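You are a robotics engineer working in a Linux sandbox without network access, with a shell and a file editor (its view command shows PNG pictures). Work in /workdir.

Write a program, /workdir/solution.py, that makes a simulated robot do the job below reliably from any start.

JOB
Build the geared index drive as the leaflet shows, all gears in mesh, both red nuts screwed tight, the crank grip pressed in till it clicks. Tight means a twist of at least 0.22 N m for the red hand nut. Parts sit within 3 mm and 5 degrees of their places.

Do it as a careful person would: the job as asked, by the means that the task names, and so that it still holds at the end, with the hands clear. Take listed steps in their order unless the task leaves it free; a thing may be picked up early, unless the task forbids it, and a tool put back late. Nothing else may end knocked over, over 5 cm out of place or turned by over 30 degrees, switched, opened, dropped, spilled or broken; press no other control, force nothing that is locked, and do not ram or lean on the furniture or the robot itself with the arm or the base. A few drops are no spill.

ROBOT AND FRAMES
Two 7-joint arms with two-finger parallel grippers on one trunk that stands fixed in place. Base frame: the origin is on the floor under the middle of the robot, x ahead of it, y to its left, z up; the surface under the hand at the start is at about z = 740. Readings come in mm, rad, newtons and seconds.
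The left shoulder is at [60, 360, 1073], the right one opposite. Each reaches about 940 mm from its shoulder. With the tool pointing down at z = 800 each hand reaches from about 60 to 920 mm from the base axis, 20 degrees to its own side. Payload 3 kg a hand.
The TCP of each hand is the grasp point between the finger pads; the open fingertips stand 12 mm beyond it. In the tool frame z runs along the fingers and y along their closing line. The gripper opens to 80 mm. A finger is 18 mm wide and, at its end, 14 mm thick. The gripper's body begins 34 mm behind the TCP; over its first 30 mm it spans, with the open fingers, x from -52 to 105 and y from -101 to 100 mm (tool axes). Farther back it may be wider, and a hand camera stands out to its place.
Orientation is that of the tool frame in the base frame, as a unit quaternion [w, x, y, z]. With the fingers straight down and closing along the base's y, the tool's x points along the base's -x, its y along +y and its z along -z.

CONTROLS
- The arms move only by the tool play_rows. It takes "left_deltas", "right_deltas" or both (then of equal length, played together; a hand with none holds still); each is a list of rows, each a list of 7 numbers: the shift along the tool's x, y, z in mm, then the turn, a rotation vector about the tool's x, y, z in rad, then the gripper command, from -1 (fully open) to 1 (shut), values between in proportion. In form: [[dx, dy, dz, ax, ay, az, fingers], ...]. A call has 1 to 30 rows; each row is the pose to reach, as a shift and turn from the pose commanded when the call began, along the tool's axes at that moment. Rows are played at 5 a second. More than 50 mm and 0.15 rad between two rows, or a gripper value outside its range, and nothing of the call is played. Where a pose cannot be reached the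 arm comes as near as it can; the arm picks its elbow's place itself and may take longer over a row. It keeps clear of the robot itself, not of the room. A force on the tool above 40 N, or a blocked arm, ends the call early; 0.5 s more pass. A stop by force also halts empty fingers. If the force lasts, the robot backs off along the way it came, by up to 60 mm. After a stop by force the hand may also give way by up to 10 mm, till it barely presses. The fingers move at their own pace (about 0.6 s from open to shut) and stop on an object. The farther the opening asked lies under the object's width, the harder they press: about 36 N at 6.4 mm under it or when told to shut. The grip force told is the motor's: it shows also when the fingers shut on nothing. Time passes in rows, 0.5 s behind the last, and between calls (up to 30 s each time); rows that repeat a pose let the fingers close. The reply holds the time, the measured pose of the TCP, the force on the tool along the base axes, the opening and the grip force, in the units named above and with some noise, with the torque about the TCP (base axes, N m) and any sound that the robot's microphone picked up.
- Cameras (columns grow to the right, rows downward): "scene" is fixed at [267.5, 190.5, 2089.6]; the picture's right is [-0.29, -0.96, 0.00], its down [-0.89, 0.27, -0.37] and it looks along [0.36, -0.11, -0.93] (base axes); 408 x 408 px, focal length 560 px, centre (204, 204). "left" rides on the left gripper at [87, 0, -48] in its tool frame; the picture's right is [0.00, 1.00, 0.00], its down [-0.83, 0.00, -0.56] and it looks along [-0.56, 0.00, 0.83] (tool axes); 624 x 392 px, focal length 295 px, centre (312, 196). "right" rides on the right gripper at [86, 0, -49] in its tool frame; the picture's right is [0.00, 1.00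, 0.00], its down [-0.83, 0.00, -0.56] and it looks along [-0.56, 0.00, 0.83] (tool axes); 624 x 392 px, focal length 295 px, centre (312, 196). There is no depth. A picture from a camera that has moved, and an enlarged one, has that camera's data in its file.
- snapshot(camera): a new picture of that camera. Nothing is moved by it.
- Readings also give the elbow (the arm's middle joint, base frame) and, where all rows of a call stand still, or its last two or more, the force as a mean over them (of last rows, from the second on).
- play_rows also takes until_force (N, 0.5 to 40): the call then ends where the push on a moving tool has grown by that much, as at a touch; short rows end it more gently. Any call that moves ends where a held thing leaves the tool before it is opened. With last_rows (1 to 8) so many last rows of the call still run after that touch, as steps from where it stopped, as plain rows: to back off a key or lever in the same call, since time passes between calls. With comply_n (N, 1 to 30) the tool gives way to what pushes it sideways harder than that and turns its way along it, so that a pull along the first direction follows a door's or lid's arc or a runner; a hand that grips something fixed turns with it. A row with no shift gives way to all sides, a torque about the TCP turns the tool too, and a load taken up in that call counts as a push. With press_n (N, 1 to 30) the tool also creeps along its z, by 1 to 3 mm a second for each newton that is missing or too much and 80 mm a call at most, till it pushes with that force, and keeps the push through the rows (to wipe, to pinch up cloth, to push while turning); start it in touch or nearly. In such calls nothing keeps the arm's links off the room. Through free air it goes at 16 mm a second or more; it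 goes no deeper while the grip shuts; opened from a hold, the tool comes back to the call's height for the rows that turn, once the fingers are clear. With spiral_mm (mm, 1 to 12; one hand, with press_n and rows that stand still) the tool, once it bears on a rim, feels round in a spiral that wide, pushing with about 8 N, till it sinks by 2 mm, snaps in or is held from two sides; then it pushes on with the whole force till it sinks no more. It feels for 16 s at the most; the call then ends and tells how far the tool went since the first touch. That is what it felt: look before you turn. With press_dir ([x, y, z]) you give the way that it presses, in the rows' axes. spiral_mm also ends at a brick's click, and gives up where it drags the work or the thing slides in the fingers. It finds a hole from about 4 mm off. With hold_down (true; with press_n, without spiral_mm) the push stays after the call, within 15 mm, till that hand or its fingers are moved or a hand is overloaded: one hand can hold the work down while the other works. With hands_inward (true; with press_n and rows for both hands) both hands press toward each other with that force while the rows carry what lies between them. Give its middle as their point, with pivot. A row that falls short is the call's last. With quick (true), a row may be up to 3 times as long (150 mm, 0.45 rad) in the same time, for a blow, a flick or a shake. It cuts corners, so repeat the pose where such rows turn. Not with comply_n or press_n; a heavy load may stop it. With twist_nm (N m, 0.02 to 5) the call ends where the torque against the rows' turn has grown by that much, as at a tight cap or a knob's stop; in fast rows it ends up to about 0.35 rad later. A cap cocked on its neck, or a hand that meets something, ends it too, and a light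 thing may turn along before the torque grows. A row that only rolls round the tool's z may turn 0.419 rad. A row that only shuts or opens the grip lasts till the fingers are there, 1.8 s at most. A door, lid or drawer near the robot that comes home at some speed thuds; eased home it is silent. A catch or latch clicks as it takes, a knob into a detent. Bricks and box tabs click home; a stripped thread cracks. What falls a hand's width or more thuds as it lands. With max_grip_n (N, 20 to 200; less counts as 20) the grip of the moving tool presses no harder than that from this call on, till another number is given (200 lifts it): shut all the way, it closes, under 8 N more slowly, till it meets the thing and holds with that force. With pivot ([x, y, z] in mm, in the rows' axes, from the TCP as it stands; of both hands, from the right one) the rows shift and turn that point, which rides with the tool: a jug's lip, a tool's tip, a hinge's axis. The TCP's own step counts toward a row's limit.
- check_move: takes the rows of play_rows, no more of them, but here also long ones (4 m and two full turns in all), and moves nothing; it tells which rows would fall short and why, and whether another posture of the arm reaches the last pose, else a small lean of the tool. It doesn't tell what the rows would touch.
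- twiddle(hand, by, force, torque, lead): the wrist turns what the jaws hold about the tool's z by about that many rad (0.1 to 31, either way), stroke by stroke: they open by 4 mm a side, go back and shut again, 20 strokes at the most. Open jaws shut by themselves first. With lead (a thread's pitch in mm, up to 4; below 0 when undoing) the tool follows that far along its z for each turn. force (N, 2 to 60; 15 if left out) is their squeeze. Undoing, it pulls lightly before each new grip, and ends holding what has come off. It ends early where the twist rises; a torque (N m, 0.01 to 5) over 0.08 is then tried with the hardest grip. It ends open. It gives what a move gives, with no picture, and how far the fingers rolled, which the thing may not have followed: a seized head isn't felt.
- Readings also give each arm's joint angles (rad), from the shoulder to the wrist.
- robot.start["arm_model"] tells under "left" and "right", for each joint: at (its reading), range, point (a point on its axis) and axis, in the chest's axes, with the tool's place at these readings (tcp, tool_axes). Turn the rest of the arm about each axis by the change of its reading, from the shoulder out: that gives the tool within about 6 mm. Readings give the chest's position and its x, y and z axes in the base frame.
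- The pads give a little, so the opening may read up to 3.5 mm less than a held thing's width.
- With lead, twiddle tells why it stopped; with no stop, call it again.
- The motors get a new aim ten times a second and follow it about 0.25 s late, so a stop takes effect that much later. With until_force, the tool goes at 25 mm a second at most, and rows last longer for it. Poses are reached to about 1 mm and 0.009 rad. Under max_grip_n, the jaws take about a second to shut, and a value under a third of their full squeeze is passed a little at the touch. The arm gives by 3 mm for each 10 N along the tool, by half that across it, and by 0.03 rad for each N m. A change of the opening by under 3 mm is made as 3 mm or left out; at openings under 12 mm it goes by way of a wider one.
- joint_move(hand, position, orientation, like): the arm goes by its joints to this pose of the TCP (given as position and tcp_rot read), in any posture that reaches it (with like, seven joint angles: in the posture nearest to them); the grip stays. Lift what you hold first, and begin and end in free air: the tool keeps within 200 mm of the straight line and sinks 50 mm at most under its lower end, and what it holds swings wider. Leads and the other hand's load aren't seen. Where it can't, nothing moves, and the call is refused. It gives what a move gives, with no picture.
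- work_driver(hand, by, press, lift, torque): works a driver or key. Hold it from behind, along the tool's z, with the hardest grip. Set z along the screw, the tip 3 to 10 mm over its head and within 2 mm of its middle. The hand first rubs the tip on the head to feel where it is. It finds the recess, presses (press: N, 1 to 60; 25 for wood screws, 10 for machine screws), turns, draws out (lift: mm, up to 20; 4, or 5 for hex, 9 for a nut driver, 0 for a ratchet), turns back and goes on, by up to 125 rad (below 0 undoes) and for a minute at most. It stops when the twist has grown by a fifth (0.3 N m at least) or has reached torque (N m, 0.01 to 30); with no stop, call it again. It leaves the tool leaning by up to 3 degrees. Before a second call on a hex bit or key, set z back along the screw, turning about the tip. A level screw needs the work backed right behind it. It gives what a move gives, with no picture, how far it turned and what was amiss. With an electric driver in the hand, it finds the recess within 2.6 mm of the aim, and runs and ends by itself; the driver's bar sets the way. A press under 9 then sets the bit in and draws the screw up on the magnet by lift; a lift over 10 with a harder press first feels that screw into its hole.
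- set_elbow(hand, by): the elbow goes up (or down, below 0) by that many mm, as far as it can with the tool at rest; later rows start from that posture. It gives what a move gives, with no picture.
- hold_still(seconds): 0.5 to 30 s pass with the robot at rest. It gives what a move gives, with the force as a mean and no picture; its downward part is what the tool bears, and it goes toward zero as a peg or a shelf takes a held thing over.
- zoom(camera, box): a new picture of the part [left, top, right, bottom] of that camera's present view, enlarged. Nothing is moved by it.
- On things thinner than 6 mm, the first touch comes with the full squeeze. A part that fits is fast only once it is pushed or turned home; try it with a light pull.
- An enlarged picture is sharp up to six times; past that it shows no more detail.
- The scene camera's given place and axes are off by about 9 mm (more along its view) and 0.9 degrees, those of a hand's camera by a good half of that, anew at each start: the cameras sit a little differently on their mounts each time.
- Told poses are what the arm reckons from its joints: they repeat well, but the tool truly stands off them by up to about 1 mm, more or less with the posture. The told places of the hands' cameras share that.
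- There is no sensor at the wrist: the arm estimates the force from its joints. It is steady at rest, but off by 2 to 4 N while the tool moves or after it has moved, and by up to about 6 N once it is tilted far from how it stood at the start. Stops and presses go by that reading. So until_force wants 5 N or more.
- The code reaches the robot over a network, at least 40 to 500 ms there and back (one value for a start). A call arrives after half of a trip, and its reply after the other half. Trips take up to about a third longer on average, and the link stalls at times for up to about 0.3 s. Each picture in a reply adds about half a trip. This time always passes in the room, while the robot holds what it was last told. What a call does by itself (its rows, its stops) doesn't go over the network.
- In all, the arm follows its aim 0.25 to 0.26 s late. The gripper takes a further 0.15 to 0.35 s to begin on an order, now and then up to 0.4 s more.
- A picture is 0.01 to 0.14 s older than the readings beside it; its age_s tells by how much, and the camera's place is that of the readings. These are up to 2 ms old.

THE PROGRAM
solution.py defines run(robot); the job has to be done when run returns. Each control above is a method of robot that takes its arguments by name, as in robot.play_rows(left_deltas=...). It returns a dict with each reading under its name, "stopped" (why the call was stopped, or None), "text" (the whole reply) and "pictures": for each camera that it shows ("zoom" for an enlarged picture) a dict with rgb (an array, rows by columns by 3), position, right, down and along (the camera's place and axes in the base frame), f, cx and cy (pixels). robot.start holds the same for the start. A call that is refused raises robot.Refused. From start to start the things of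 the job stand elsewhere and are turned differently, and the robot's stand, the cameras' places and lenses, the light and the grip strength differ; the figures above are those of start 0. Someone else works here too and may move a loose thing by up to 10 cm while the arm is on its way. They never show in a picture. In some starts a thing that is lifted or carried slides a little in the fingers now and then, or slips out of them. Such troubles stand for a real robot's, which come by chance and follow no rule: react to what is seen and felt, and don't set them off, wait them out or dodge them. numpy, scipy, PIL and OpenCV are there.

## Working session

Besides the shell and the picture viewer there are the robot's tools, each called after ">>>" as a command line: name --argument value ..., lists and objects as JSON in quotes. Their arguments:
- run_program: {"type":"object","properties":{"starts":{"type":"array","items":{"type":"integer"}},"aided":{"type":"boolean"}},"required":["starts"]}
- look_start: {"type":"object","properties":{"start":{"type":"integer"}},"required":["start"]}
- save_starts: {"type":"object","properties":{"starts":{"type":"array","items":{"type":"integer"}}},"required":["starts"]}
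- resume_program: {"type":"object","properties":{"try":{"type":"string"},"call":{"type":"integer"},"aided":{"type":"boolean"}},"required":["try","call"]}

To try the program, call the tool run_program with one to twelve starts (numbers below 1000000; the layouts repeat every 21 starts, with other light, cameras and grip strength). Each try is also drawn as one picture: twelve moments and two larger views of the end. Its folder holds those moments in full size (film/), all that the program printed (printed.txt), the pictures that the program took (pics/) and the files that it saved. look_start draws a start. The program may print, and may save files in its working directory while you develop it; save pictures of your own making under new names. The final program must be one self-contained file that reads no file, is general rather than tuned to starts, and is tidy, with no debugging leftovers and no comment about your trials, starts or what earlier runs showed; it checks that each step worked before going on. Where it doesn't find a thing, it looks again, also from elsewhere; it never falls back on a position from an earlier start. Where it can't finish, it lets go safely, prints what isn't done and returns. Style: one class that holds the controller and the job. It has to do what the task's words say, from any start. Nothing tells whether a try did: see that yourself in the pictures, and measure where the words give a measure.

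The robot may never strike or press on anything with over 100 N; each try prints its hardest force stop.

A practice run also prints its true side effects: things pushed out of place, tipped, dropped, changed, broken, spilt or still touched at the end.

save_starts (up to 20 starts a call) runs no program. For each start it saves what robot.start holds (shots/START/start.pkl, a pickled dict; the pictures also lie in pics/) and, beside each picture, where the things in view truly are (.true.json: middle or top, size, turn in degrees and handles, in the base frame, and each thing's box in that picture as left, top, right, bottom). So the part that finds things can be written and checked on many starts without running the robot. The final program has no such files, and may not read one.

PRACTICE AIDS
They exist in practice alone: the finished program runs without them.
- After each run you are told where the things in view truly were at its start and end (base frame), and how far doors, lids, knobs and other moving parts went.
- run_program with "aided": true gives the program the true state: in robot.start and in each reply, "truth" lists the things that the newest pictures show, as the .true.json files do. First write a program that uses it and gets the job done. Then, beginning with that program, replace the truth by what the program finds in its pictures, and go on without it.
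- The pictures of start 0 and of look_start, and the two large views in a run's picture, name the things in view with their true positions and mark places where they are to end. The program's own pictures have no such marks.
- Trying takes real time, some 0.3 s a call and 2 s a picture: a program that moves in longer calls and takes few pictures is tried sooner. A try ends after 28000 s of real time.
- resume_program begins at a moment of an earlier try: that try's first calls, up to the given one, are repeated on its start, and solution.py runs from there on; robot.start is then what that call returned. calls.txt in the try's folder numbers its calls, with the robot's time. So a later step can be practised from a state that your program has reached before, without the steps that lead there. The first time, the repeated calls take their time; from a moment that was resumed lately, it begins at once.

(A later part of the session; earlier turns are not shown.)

View /workdir/runs/027_start111/film.png

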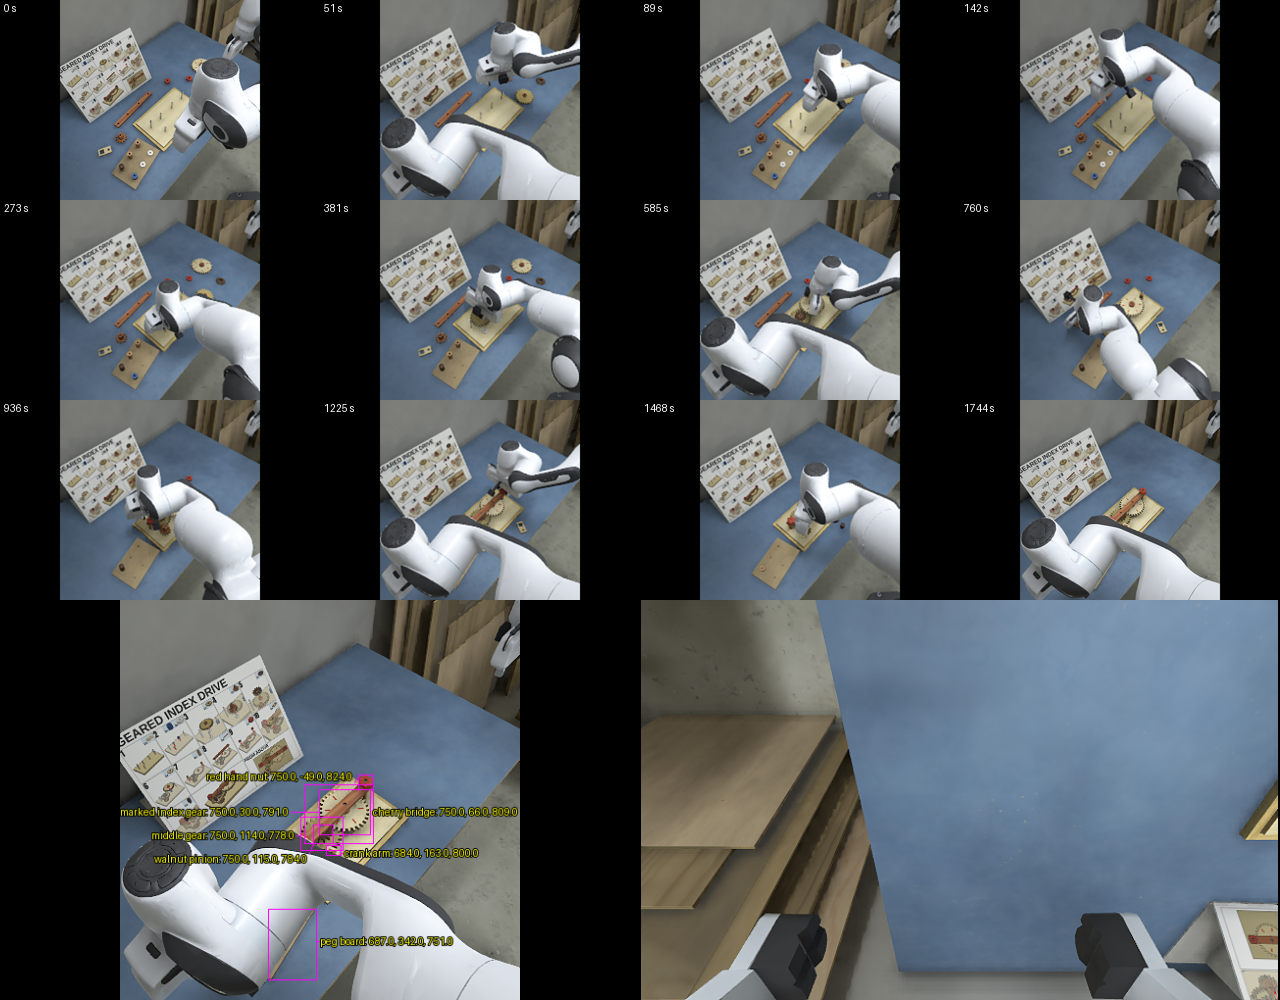

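```bash
cd /workdir && ls && cat build.py && wc -l vis.py parts.py stray.py job.py debug.py main_std.py
```

```text
build.py
cal0.pkl
debug.py
devtools.py
e1.py
e2.py
e3.py
ed.py
explore_lib.py
job.py
job_v1.py
job_v2.py
job_v3.py
job_v4.py
lg.sh
lib.py
main_dev.py
main_drop.py
main_flip.py
main_one.py
main_std.py
main_stress.py
mont.py
o1.txt
o2.txt
parts.py
pics
runs
shots
showlog.py
sl.sh
solution.py
start0
stray.py
stray_v1.py
stray_v2.py
t1.py
t10.py
t11.py
t12.py
t13.py
t14.py
t15.py
t16.py
t17.py
t18.py
t19.py
t2.py
t20.py
t21.py
t22.py
t23.py
t24.py
t25.py
t26.py
t27.py
t28.py
t29.py
t3.py
t30.py
t31.py
t32.py
t33.py
t34.py
t35.py
t36.py
t37.py
t38.py
t39.py
t4.py
t5.py
t6.py
t7.py
t8.py
t9.py
tr.sh
tru.py
vis.py
import sys,os,pickle,base64,zlib
# build.py [final] | build.py [ckpt.pkl]
final=len(sys.argv)>1 and sys.argv[1]=='final'
src=''.join(open(f).read() for f in ('vis.py','parts.py','stray.py','job.py'))
clean=''.join(l for l in src.splitlines(True) if '#DBG' not in l)
open('lib.py','w').write(src)
if final: src=clean
else:
    src+='\n\n'+open('debug.py').read()
    if len(sys.argv)>1:
        d=pickle.load(open(sys.argv[1],'rb')); print('resume at call',d['n'])
        if 'start' not in d:
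            import numpy as np
            st=pickle.load(open('shots/0/start.pkl','rb')); d['start']={**st,'pictures':{h:{**p,'rgb':np.zeros_like(p['rgb'])} for h,p in st['pictures'].items() if h!='scene'}}
        b=pickle.dumps(d)
        src+=f"\nCK = pickle.loads(zlib.decompress(base64.b64decode({base64.b64encode(zlib.compress(b))!r})))\n"
    else: src+="\nCK = None\n"
    src+=open('main_dev.py').read()
open('solution.py','w').write(src)
   283 vis.py
   242 parts.py
   156 stray.py
  1350 job.py
    78 debug.py
     6 main_std.py
  2115 total
```

```bash
cd /workdir && cat job.py
```

```text
# ---------------------------------------------------------------- the hand

SIDE = {"left": 1, "right": -1}
UP = np.array([0.0, 0, 1])
FINGERS_DOWN = np.diag([-1.0, 1, -1, 1])
FINGERTIP = 12.0
MOST_TILT = np.radians(55)
SLIDE_OPENING = 24.0
THREAD_PITCH = 1.25
NUT_TORQUE = 0.35
VIEW_SPOTS = {"left": ((-190, 0), (50, 60), (60, 280), (-70, 290), (-190, 290)),
              "right": ((50, -280), (-70, -320), (-190, -320))}


def tool_pose(at, yaw, tilt=0.0):
    """Fingers down, leaning by tilt away from the camera's side; at yaw 0 the camera is on the robot's side."""
    return flat(*at, yaw) @ frame(turn=(0, -tilt, 0)) @ FINGERS_DOWN


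def raised(pose, by, up=UP):
    return frame(by * up) @ pose


def leans(pose):
    return lean_of(pose) > 0.005


def heading(tool):
    return np.arctan2(-tool[0, 1], tool[1, 1])


def finger_solids(opening):
    """The fingers, a little oversize, as they hide things from the camera."""
    return [prism(oblong(width, thick, (0, side * (opening / 2 + middle))), low, high)
            for side in (1, -1) for width, thick, middle, low, high in ((21, 16, 8.5, -7, 13.5), (25, 22, 18, -40, -5))]


def hand_boxes(opening):
    """The hand as boxes (middle, half size) in the tool frame; the first two are the pads, short of their tips."""
    pads = [((0, side * (opening / 2 + 7.5), 1.5), (9.5, 7.5, 7.5)) for side in (1, -1)]
    shanks = [((0, side * (opening / 2 + 17.5), -20), (11, 9.5, 14)) for side in (1, -1)]
    return np.array(pads + shanks + [((0, 0, -87), (22, 103, 53)), ((-37, 0, -64), (16, 17, 20)),
                                     ((67, 0, -74), (46, 15, 27)), ((0, 0, -180), (48, 48, 80))])


def box_gap(points, pose, boxes):
    """Least distance from world points to boxes that stand in the frame pose."""
    local = apply(inverse(pose), points)
    local = local[np.all(np.abs(local) < np.max(np.abs(boxes[:, 0]) + boxes[:, 1], axis=0) + 40, axis=1)]
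    outside = np.abs(local[:, None] - boxes[:, 0]) - boxes[:, 1]
    return np.min(norm(outside.clip(0, None)) + outside.max(-1).clip(None, 0), initial=40)


def lowest(pose, boxes):
    return np.min(apply(pose, boxes[:, 0])[:, 2] - boxes[:, 1] @ np.abs(pose[2, :3]))


def bounds(sort):
    low, high = sort.cloud.min(0), sort.cloud.max(0)
    return np.array([[(low + high) / 2, (high - low) / 2]])


def hold_pose(way, angle, tilt=0):
    """The tool in a part's frame for one way of grasping it; the more degrees of tilt, the deeper the pads' corner."""
    if abs(tilt) > 100:
        return frame((0, 0, 2 * way.middle), (np.pi, 0, 0)) @ hold_pose(way, -angle, np.copysign(180, tilt) - tilt)
    side = np.copysign(1, tilt)
    corner = tool_pose((-side * max(9 - abs(tilt) / 5, -6), 0, way.floor), 0, np.radians(tilt))
    return flat(0, 0, 0, angle - np.pi / 2) @ corner @ frame((-side * 9, 0, -FINGERTIP))


def rim_holds(sort):
    """Holds of a big gear by the tips of two teeth, with the fingers pointing toward its middle."""
    spread = (3 if sort is MIDDLE_GEAR else 2.5) * sort.pitch
    width, depth = 2 * sort.radius * np.sin(spread) + 1.5, sort.radius * np.cos(spread + sort.pitch) + 3.5
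    for angle, tilt, turn in product(spread + np.arange(0, 6.28, sort.pitch), range(36, 145, 4), (0, np.pi)):
        slant = np.cos(np.radians(tilt))
        tips = flat(0, 0, 0, angle) @ tool_pose((-depth - 9 * abs(slant), 0, 6 - 5 * slant), 0, np.radians(tilt))
        yield tips @ frame((0, 0, -FINGERTIP), (0, 0, turn)), width, tilt, 6


def holds_at(sort, pose, most_tilt):
    """The holds worth trying on a part at this pose, as (tool in the part's frame, width, tilt, weakness)."""
    tilts = [0] + [side * t for t in (12, 17, 22, 26, 30, 34, *range(38, 180, 8)) for side in (1, -1) if t <= most_tilt]
    level, holds = np.arctan2(pose[2, 0], -pose[2, 1]), []
    for rank, way in enumerate(sort.grasps):
        angles, shallows = way.angles, [0]
        if leans(pose):
            angles = np.r_[angles, [level, level + np.pi] * (len(angles) > 4)]
            angles = angles[np.abs(pose[2, :2] @ [np.cos(angles), np.sin(angles)]) < (0.2 if len(angles) > 4 else 0.45)]
            shallows = np.linspace(0, min(5, way.middle - way.floor), 3)
        holds += [(hold_pose(way, angle, tilt) @ frame((0, 0, -by)), way.width, tilt, 2 * rank + by)
                  for angle, tilt, by in product(angles, tilts, shallows)]
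    if sort.name in BIG_GEARS and lean_of(pose) > 0.3 and most_tilt > 90:
        holds += [hold for hold in rim_holds(sort) if abs((pose @ hold[0])[2, 1]) < 0.2]
    elif abs(pose[2, 2]) < 0.15 and most_tilt > 90 and sort is not BRIDGE:
        for turn, tilt, aside in product((0, np.pi), (0, 0.35, -0.35, -0.7), (0, 5, -5)):
            by_ends = tool_pose(apply(pose, sort.middle), np.arctan2(-pose[0, 2], pose[1, 2]) + turn, tilt)
            holds.append((inverse(pose) @ by_ends @ frame((aside, 0, -6 - 4 * abs(tilt))), sort.height, 90, 9 + abs(aside)))
    return [hold for hold in holds if (pose @ hold[0])[2, 2] < -np.cos(MOST_TILT)]


def set_down(sort, hold, opening):
    """How best to let go of a part held like this: the cost, its pose then and the pose it settles in, over the origin."""
    def grounded(pose):
        return raised(pose, -np.min(apply(pose, sort.cloud)[:, 2]))

    if abs(hold[2, 1]) > 0.7:
        pose = grounded(FINGERS_DOWN @ inverse(hold))
        return SimpleNamespace(cost=60, pose=pose, settled=pose)
    rights, *lies = RESTING.get(sort.name, (35,))
    rests = [(lean, 0) for lean in range(0, rights + 1, 2)] + list(product(range(-12, 17, 4), lies))
    options = []
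    for (off, rest), side in product(rests, (1, -1)):
        pose, settled = (grounded(frame(turn=np.radians(side * lean) * hold[:3, 1])) for lean in (rest + off, rest))
        drop = max(0, 4 - lowest(pose @ hold, hand_boxes(opening)))
        if drop < 4 and (pose @ hold)[2, 2] < -np.cos(MOST_TILT):
            cost = abs(off) / 3 + 3 * drop + (30 + rest / 3 if rest else 100 * (sort is GRIP))
            foot = sort.cloud[apply(pose, sort.cloud)[:, 2] < 0.3].mean(0)
            pose = frame((*(apply(settled, foot) - apply(pose, foot))[:2], drop)) @ pose
            options.append(SimpleNamespace(cost=cost, pose=pose, settled=settled))
    return min(options, key=lambda option: option.cost, default=None)


def fit_held(view, sort, pose, rock=0.01):
    """Refine the pose of a part between the pads, which leave it free to slide and swivel."""
    pads = view.tool @ frame((0, 0, 6))
    hold = inverse(pads) @ pose

    def model(change, _=None):
        return pads @ frame(change[:3], change[3:]) @ hold

    spread = (2, 0.7, 2, rock, 0.06, 0.04 if sort.folds else 0.001)
    change, share = fit_edges([view], sort.solids, model, spread, (3, 2, 1, 0.6, 0.4))
    return model(change), share


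def slipped_poses(view, sort, hold):
    """Likely poses of a part that has slid, swivelled or turned in the fingers."""
    pads = frame((0, 0, 6))
    swivels = np.linspace(-1, 1, 21) * min(0.7, 14 / sort.radius)
    turns = np.linspace(-1, 1, 11) * min(0.35, 10 / sort.radius) if sort.folds else [0]
    poses = [view.tool @ pads @ frame(turn=(0, a, 0)) @ inverse(pads) @ hold @ flat(0, 0, 0, b)
             for a, b in product(swivels, turns)]
    shifts = np.array(list(product(range(-11, 12), [0], range(-5, 13)))) @ view.tool[:3, :3].T
    return likely_poses(view, sort.solids, poses, shifts, 8)


# ---------------------------------------------------------------- the job

class Builder:
    """Finds the kit with the hand cameras and builds the drive in the leaflet's order."""

    def __init__(self, robot):
        self.robot = robot
        self.state = dict(robot.start)
        self.jaw = {hand: 80.0 for hand in SIDE}
        self.mount = {hand: np.eye(4) for hand in SIDE}
        self.cameras = {hand: make_view(robot.start["pictures"][hand]) for hand in SIDE}
        self.lens = {hand: inverse(self.tool(hand)) @ self.cameras[hand].told for hand in SIDE}
        self.looks = {hand: 1 for hand in SIDE}
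        self.at_rest = True
        self.active = "left"
        self.arms = {hand: self.measure_arm(hand) for hand in SIDE}
        self.base = None
        self.bench = None
        self.leaflet = np.zeros((0, 3))
        self.felt = np.zeros((0, 3))
        self.mishaps = []
        self.board = self.new_part(BOARD)
        middle = self.new_part(MIDDLE_GEAR, MIDDLE_AXLE, 8)
        crank = self.new_part(CRANK_GEAR, CRANK_AXLE, 8, middle)
        pinion = self.new_part(PINION, MIDDLE_AXLE, 20, middle)
        arm = self.new_part(ARM, CRANK_AXLE, 36, crank)
        self.parts = [self.new_part(WHITE_SPACER, MIDDLE_AXLE, 0), self.new_part(WHITE_SPACER, CRANK_AXLE, 0),
                      self.new_part(BLUE_SPACER, INDEX_AXLE, 0), middle, crank, pinion,
                      self.new_part(INDEX_GEAR, INDEX_AXLE, 21, pinion),
                      self.new_part(PILLAR, LEFT_STUD, 0), self.new_part(PILLAR, RIGHT_STUD, 0),
                      self.new_part(BRIDGE, (3, 20, 72), 45),
                      self.new_part(NUT, LEFT_STUD, 57), self.new_part(NUT, RIGHT_STUD, 57),
                      arm, self.new_part(GRIP, CRANK_AXLE, 38, arm)]

    @staticmethod
    def new_part(sort, pin=None, level=0, mate=None):
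        """pose is in the world while loose, in the tool while in hand, and in the base's frame once fitted."""
        return SimpleNamespace(sort=sort, pin=pin, level=level, mate=mate, pose=None, last_seen=None, doubts=[],
                               hand=None, width=0, fitted=False, done=False)

    # ------------------------------------------------------------ arms

    def call(self, control, **arguments):
        reply = getattr(self.robot, control)(**arguments)
        self.state.update(reply)
        self.at_rest = control == "hold_still"
        return reply

    def tool(self, hand):
        w, x, y, z = self.state[f"{hand}_tcp_rot"]
        return frame(self.state[f"{hand}_position"], Rotation.from_quat([x, y, z, w]).as_rotvec())

    def opening(self, hand):
        return self.state[f"{hand}_gripper_width"]

    def measure_arm(self, hand):
        model = self.state["arm_model"][hand]
        shoulder, elbow, wrist = np.array(model["point"])[[0, 3, 4]]
        offset = np.array(model["tcp"]) - wrist
        along = abs(offset @ model["axis"][6])
        return SimpleNamespace(shoulder=self.state["chest position"] + shoulder @ np.array(self.state["chest axes"]),
                               span=norm(elbow - shoulder) + norm(wrist - elbow), along=along,
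                               across=np.sqrt(offset @ offset - along ** 2), roll=model["range"][6])

    def wrist(self, hand, tool):
        """Where the middle of the wrist stands at this pose, about."""
        arm, axis = self.arms[hand], tool[:3, 2]
        flange = tool[:3, 3] - arm.along * axis
        back = arm.shoulder - flange - (arm.shoulder - flange) @ axis * axis
        return flange + arm.across * back / norm(back)

    def spare_reach(self, hand, tool):
        """How far the arm is from being stretched out at this pose."""
        return self.arms[hand].span - norm(self.wrist(hand, tool) - self.arms[hand].shoulder)

    def wrist_room(self, hand, tool):
        """How far the middle of the wrist stays from the tops of the base's pins."""
        return norm(apply(self.base, PINS) - self.wrist(hand, tool)).min()

    def roll(self, hand, tool):
        """The last joint's angle at this pose, about, and the arm's bearing."""
        arm = self.arms[hand]
        line = tool[:3, 3] - arm.along * tool[:3, 2] - arm.shoulder
        bearing, middle = np.arctan2(line[1], line[0]), np.mean(arm.roll)
        return middle + wrap(SIDE[hand] * (heading(tool) - bearing) - middle), bearing

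    def reaches(self, hand, tool, spare=8):
        low, high = self.arms[hand].roll
        return (self.spare_reach(hand, tool) > spare and low + 0.2 < self.roll(hand, tool)[0] < high - 0.1
                and tool[2, 2] < -np.cos(MOST_TILT + 0.05) and self.wrist_room(hand, tool) > 78)

    def pulled_in(self, hand, tool, spare=25):
        """The pose, slid toward the shoulder as far as it takes to reach it."""
        toward = (self.arms[hand].shoulder - tool[:3, 3]) * [1, 1, 0]
        for _ in range(80):
            if self.spare_reach(hand, tool) > spare:
                break
            tool = frame(5 * toward / norm(toward)) @ tool
        return tool

    def between(self, hand, start, goal, step, pace=1.0):
        """Poses up to goal, turning the way that the wrist allows; pace above 1 turns late, below 1 early."""
        yaws = [bearing + SIDE[hand] * roll for roll, bearing in (self.roll(hand, start), self.roll(hand, goal))]
        first, last = (flat(0, 0, 0, -yaw) @ pose for yaw, pose in zip(yaws, (start, goal)))
        lean = turn_of(inverse(first) @ last)
        line = goal[:3, 3] - start[:3, 3]
        turn = np.hypot(yaws[1] - yaws[0], norm(lean)) * max(1, pace)
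        count = int(max(norm(line) * max(1, 1 / pace) / step, turn / min(0.13, step / 200))) + 1
        poses = []
        for t in np.arange(1, count + 1) / count:
            gone, turned = (t, t ** pace) if pace >= 1 else (t ** (1 / pace), t)
            pose = flat(0, 0, 0, yaws[0] + turned * (yaws[1] - yaws[0])) @ first @ frame(turn=turned * lean)
            pose[:3, 3] = start[:3, 3] + gone * line
            poses.append(pose)
        return poses

    def play(self, hand, steps, **options):
        """Play poses given in the tool's present frame; a held thing that gets away ends the step."""
        rows = [[*map(float, step[:3, 3]), *map(float, turn_of(step)), 1 - self.jaw[hand] / 40] for step in steps]
        reply = self.call("play_rows", **{f"{hand}_deltas": rows}, **options)
        part = self.held(hand)
        if part and ("left the tool" in (reply["stopped"] or "") or self.opening(hand) < 0.8 * part.width - 2):
            self.lose(part)
            self.set_jaws(hand, part.width + 6)
            raise RuntimeError(f"the {part.sort.name} slipped out of the fingers")
        return reply

    def bear(self, hand, steps, force, **options):
        """Play steps while pushing straight down with this force."""
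        return self.play(hand, steps, press_n=force, press_dir=[float(v) for v in -self.tool(hand)[2, :3]], **options)

    def follow(self, hand, poses, **options):
        """Go through world poses; returns why the arm stopped early, if it did."""
        for i in range(0, len(poses), 22):
            back = inverse(self.tool(hand))
            reply = self.play(hand, [back @ pose for pose in poses[i:i + 22]], **options)
            if reply["stopped"]:
                return reply["stopped"]
        return None

    def move(self, hand, goal, step=40, **options):
        return self.follow(hand, self.between(hand, self.tool(hand), goal, step), **options)

    def rise(self, hand, by, step=15, **options):
        return self.move(hand, raised(self.tool(hand), by), step, **options)
< truncated lines 296-1083 >
...                    if self.ground(p.pose[:3, 3]) == self.base[2, 3] and self.ferry_plan(p, p.pose)]
            if part.hand and part.sort is GRIP and self.fittable(part, MOST_TILT):
                self.stand_in_arm(part.hand, part)
            elif held:
                self.put_down(held[0].hand)
            elif lost:
                self.search(lost[0])
            elif on_base:
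                self.ferry(on_base[0])
            elif self.in_place(part):
                part.pose, part.fitted = inverse(self.base) @ part.pose, True
            elif plan := self.direct_plan(part, part.pose):
                self.note("direct", part.sort.name, plan[0], plan[1].hand, plan[1].tilt, part.pose @ plan[1].hold)  #DBG
                self.pick(part, plan[1])
            elif part.sort is BRIDGE and not leans(part.pose) and part.pose[2, 3] < self.bench_level() + 4:
                self.slide(part)
            else:
                self.ferry(part)
        raise RuntimeError(f"the {part.sort.name} couldn't be brought within reach")

    def marks(self, part):
        """Groups of world points on what the part goes onto."""
        if part.sort.name in SQUARE_FITS:
            mate = part.mate
            ring = mate.sort.solids[-1].holes[1] if part.sort is GRIP else mate.sort.solids[-1].outline
            ring = 1.3 * (ring - ring.mean(0)) + ring.mean(0)
            return [apply(self.pose_of(mate), np.c_[ring, np.full(4, mate.sort.height + 0.5)])]
        return [apply(self.base, [(x + dx, y + dy, top - dz) for dx, dy in circle(6)[::8] for dz in (0, 10)])
                for x, y, top in ((LEFT_STUD, RIGHT_STUD) if part.sort is BRIDGE else (part.pin,))]

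    def sight(self, hand, part, over):
        """From near the pose over, where the held part doesn't hide it, measure the place that it goes to."""
        marks, cloud, options = self.marks(part), self.obstacles(), []
        for back, side, up in product((0, 25, 50, 75), (0, 40, -40, 75, -75), (20, 45, 75)):
            tool = flat(*apply(flat(0, 0, 0, heading(over)), (back, side, up))) @ over
            if self.reaches(hand, tool, 15) and self.gap(hand, tool, cloud) > 10:
                camera = self.screened([self.camera_at(hand, tool)], BASE)[0]
                seen = in_sight(camera, np.vstack(marks), 15).mean()
                options.append((norm(np.array([back, side, up])) / 400 - seen * len(marks), tool))
        if not options:
            raise RuntimeError("no place to look from")
        self.travel(hand, min(options, key=lambda option: option[0])[1])
        views = [self.look(hand, marks[0])] if part.sort.name in SQUARE_FITS else self.measure_base(hand, marks)
        if part.mate and self.measure_fitted(part.mate, views) < 0.45 and part.sort.name in SQUARE_FITS:
            part.mate.done = False
            raise RuntimeError(f"the {part.mate.sort.name} isn't seen in its place")

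    def aim(self, hand, part):
        """Where the tool must be with the held part in its place, and how far short of that it must stop."""
        best = self.best_seat(part, hand, inverse(part.pose), self.opening(hand), self.obstacles())
        if best is None:
            raise RuntimeError(f"the {part.sort.name} can't be fitted as it is held")
        return best[1] @ inverse(part.pose), best[2]

    def height_over(self, hand, goal):
        return self.tool(hand)[2, 3] - goal[2, 3]

    def insert(self, hand, part):
        """Line the held part up over its place and lower it as far as it goes; returns the tool's pose at the seat."""
        entry = self.entry(part)
        clear = max(entry, 76 - part.level if part.sort.radius > 40 else 0)
        self.sight(hand, part, raised(self.aim(hand, part)[0], clear))
        self.travel(hand, raised(self.aim(hand, part)[0], clear + 17))
        if not self.measure_hold(hand):
            raise RuntimeError(f"the {part.sort.name} doesn't show clearly in the fingers")
        goal, short = self.aim(hand, part)
        self.move(hand, raised(goal, clear + 12), 15)
        self.close_in(hand, goal, (entry + 7, entry + 4.5, entry + 2.5))
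        self.note("lined up", self.tool(hand)[:3, 3] - goal[:3, 3], np.degrees(turn_of(self.tool(hand) @ inverse(goal))), "short", short)  #DBG
        enough = {"nut": 9, "crank grip": 3}.get(part.sort.name, short + 4)
        for attempt in range(5):
            if attempt or not self.rise(hand, -6, 1, until_force=7):
                self.rise(hand, (short or -1) - self.height_over(hand, goal), 2.5, until_force=9)
            self.note("lowered", self.tool(hand)[:3, 3] - goal[:3, 3], self.state[f"{hand}_contact_force"], self.state[f"{hand}_moment"])  #DBG
            if self.height_over(hand, goal) > enough and attempt < 4:
                self.ease_in(hand, part, goal, attempt)
            if self.height_over(hand, goal) < enough:
                return goal
        self.rise(hand, entry + 25 - self.height_over(hand, goal), 5)
        raise RuntimeError(f"the {part.sort.name} didn't go down")

    def stand_in_arm(self, hand, part):
        """A grip that is held aslant stands nowhere but in the arm's hole: leave it there, to be taken from above."""
        self.insert(hand, part)
        self.bear(hand, [np.eye(4)] * 4, 6)
        self.let_go(hand, lift=50)
        self.lose(part)

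    def ease_in(self, hand, part, goal, attempt):
        """Turn a gear that stands on its mate's teeth, set the grip a little aside, else feel round or turn to and fro."""
        height, axis = self.height_over(hand, goal), part.pose @ frame((-13 if part.sort is ARM else 0, 0, 0))
        if part.sort is GRIP:
            self.rise(hand, 13 - height, 2)
            self.move(hand, frame(apply(flat(0, 0, 13, attempt * np.pi / 2), (1.8, 0, 0))) @ goal, 2)
        elif part.sort.name in ("crank gear", "index gear") and height < 15:
            turn = flat(0, 0, 0, part.sort.pitch * (0.12, -0.12, 0.3, -0.3)[attempt])
            self.rise(hand, 15 - height, 2)
            self.move(hand, raised(goal @ axis @ turn @ inverse(axis), 15), 2)
        elif attempt % 2 == 0 and (part.sort.name in SQUARE_FITS or height > self.entry(part) - 5):
            self.bear(hand, [np.eye(4)] * 3, 8, spiral_mm=3)
        else:
            swing = min(0.09, (0.6 if part.sort is BRIDGE else 4) / part.sort.radius)
            turns = swing * np.sin(np.linspace(0, 4 * np.pi, 21)[1:]) * np.linspace(0.4, 1.1, 20)
            self.bear(hand, [axis @ flat(0, 0, 0, a) @ inverse(axis) for a in turns], 6)
        self.note("eased", attempt, self.tool(hand)[:3, 3] - goal[:3, 3], self.tool(hand), self.state[f"{hand}_contact_force"])  #DBG

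    def inspect(self, hand, part):
        """See that a part just let go of has come to rest in its place."""
        part.pose = flat(*part.pose[:2, 3], part.level, yaw_of(part.pose))
        for attempt in range(3):
            if attempt:
                self.view_of(hand, apply(self.pose_of(part), part.sort.middle), 200, (0, 0.3, -1.0)[attempt])
            share = self.measure_fitted(part, [self.look(hand, apply(self.pose_of(part), part.sort.cloud))], 2)
            seated = share > 0.45 and abs(part.pose[2, 3] - part.level) < 2.8
            part.pose[2, 3] = part.level
            if seated:
                return
        self.lose(part)
        raise RuntimeError(f"the {part.sort.name} isn't seated")

    def screw(self, part):
        """Take the nut squarely where it sits on its stud, and run it down till it takes the torque on the bridge."""
        way, seat = NUT.grasps[0], self.base @ flat(*part.pin[:2], part.level, yaw_of(part.pose))
        options = [(hand, seat @ hold_pose(way, angle)) for hand, angle in product(SIDE, way.angles)]
        hand, goal = min(options, key=lambda o: self.strain(*o, 9) + 5 * (o[0] != self.active) + 99 * (not self.reaches(*o)))
        height = part.pose[2, 3] - part.level
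        self.take_turn(hand)
        self.jaw[hand] = way.width + 13.0
        self.travel(hand, raised(goal, height + 35))
        self.close_in(hand, goal, (height + 18, height + 8, height), until_force=9)
        for _ in range(8):
            reply = self.call("twiddle", hand=hand, by=31, force=15, torque=NUT_TORQUE, lead=THREAD_PITCH)
            self.note("twiddled", self.tool(hand), self.height_over(hand, goal), self.opening(hand), reply[f"{hand}_contact_force"], reply[f"{hand}_moment"], repr(reply.get("fingers rolled")), height)  #DBG
            height -= float(reply.get("fingers rolled", 0)) / (2 * np.pi) * THREAD_PITCH
            why = reply["stopped"] or ""
            resists, lag = "torque asked" in why, self.height_over(hand, goal) - max(0, height)
            tight, gone = resists and height < 3, "nothing" in why or height < -8
            if tight or gone:
                break
            if resists:
                self.call("twiddle", hand=hand, by=-2, force=15, torque=2 * NUT_TORQUE, lead=-THREAD_PITCH)
                height += THREAD_PITCH / np.pi
            elif abs(lag) > 2.5:
                self.rise(hand, -lag, 2, until_force=7)
        part.pose = flat(*part.pin[:2], part.level + max(0, height), heading(self.tool(hand)) - yaw_of(self.base))
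        self.set_jaws(hand, 48)
        self.rise(hand, 35, 10)
        if not tight:
            self.lose(part)
            raise RuntimeError("the nut didn't get tight")

    def press(self, hand, part, goal):
        """Rock the grip in under a growing push till it clicks, since the arm tips and jams a straight push."""
        hinge = inverse(self.tool(hand)) @ self.pose_of(part.mate)
        goal = frame((*(self.tool(hand) - goal)[:2, 3], 0)) @ goal
        for force, rock in ((13, 4), (16, 5), (20, 6), (25, 6), (30, 7), (30, 7)):
            turns = np.radians(rock) * np.array([0, 0, 0.35, 0.7, 1, 1, 0.7, 0.35, 0, 0, -0.25, 0, 0])
            reply = self.bear(hand, [hinge @ frame(turn=(0, a, 0)) @ inverse(hinge) for a in turns], force)
            self.note("pressed", force, self.tool(hand), self.height_over(hand, goal), reply[f"{hand}_contact_force"])  #DBG
            if reply.get("heard") and ("snap" in reply["heard"] or "click" in reply["heard"]):
                self.rise(hand, 0.3 * force, 2)
                self.move(hand, raised(goal, -1), 2)
                self.let_go(hand, True)
                return
            if self.height_over(hand, goal) < -9:
                break
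        self.rise(hand, 45, 3)
        raise RuntimeError("the crank grip didn't click")

    def level_crank(self, hand):
        """Seat the crank arm again with the fingertips, as pressing the grip leaves it wedged aslant."""
        grip = self.parts[-1]
        for _ in range(3):
            arm = self.pose_of(grip.mate)
            spot = min((arm @ tool_pose((-20, 0, ARM.height + FINGERTIP), yaw) for yaw in (0, np.pi)),
                       key=lambda tool: abs(self.roll(hand, tool)[0]))
            self.jaw[hand] = 0.0
            self.travel(hand, raised(spot, 55))
            self.move(hand, raised(spot, 9), 10)
            self.move(hand, raised(spot, -3), 2, until_force=8)
            self.note("tip", self.height_over(hand, spot), self.state[f"{hand}_contact_force"])  #DBG
            if self.height_over(hand, spot) > 2:
                self.bear(hand, [np.eye(4)] * 6, 12)
            self.move(hand, frame(2 * arm[:3, 0]) @ self.tool(hand), 1)
            self.rise(hand, 6, 0.7)
            self.rise(hand, 50)
            self.view_of(hand, apply(self.pose_of(grip), GRIP.middle), 200, yaw_of(arm) - np.pi / 2, np.radians(-25))
            grip.pose = inverse(self.base) @ self.seats(grip)[0]
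            views = self.screened([self.look(hand, apply(self.pose_of(grip), GRIP.cloud))], grip)
            pose, share = fit_pose(views, GRIP, self.pose_of(grip), (1.5, 1.5, 1, 0.06, 0.06, 0), (4, 3, 2, 1, 0.6, 0.5))
            self.note("lean", share, pose, "local", inverse(self.base) @ pose, views=views, sort=GRIP)  #DBG
            if share > 0.6 and lean_of(pose) < np.radians(4.5):
                return
        raise RuntimeError("the crank doesn't stand upright")

    def fit(self, part):
        """One step of the leaflet, checked; first the step that it builds on, if that has come into doubt."""
        if part.mate and not part.mate.done:
            self.empty_hands()
            self.fit(part.mate)
        self.fetch(part)
        if hand := part.hand:
            goal = self.insert(hand, part)
            if part.sort is GRIP:
                self.press(hand, part, goal)
            else:
                self.let_go(hand, True, max(35, self.entry(part) - self.height_over(hand, goal)))
        if part.sort is NUT:
            self.screw(part)
        if part.sort is GRIP:
            self.level_crank("left")
        else:
            self.inspect(self.active, part)
        part.done = True

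    def persist(self, step, *arguments, tries=10):
        """Do a step, and again after each trouble; returns whether it worked."""
        for attempt in range(tries):
            try:
                self.recover(attempt)
                step(*arguments)
                return True
            except Exception as trouble:
                self.note("" if isinstance(trouble, RuntimeError) else traceback.format_exc())  #DBG
                print(f"Trouble: {trouble}")
        return False

    def recover(self, attempt):
        """After trouble: lift low hands clear, and now and then take a fresh grasp and a fresh look round."""
        for hand in SIDE if attempt else ():
            low = self.bench_level() + 150 - self.tool(hand)[2, 3]
            if low > 0 and self.spare_reach(hand, raised(self.tool(hand), low)) > 5:
                self.rise(hand, low, 8)
            if attempt % 2 == 0 and self.held(hand) and self.held(hand).sort is not GRIP:
                self.put_down(hand)
        if attempt % 3 == 2 and self.bench is not None:
            self.refresh([view for hand in SIDE if not self.held(hand) for view in self.view_side(hand)])

    def empty_hands(self):
        for hand in SIDE:
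            if self.held(hand):
                self.put_down(hand)

    def stand_back(self):
        """Put down whatever is still held and take both hands clear."""
        self.empty_hands()
        for hand in SIDE:
            self.park(hand)

    def build(self):
        """Fit the parts in the leaflet's order, up to the first that won't go."""
        for part in self.parts:
            if not part.done and not self.persist(self.fit, part):
                return
            self.checkpoint(part)  #DBG

    def run(self):
        if self.persist(self.survey, tries=3):
            self.checkpoint(None)  #DBG
            self.persist(self.make_room, tries=1)
            self.build()
        self.persist(self.stand_back, tries=3)
        missing = [part.sort.name for part in self.parts if not part.done]
        print("Not done: " + ", ".join(missing) if missing else "The drive is built.")


def run(robot):
    Builder(robot).run()
```

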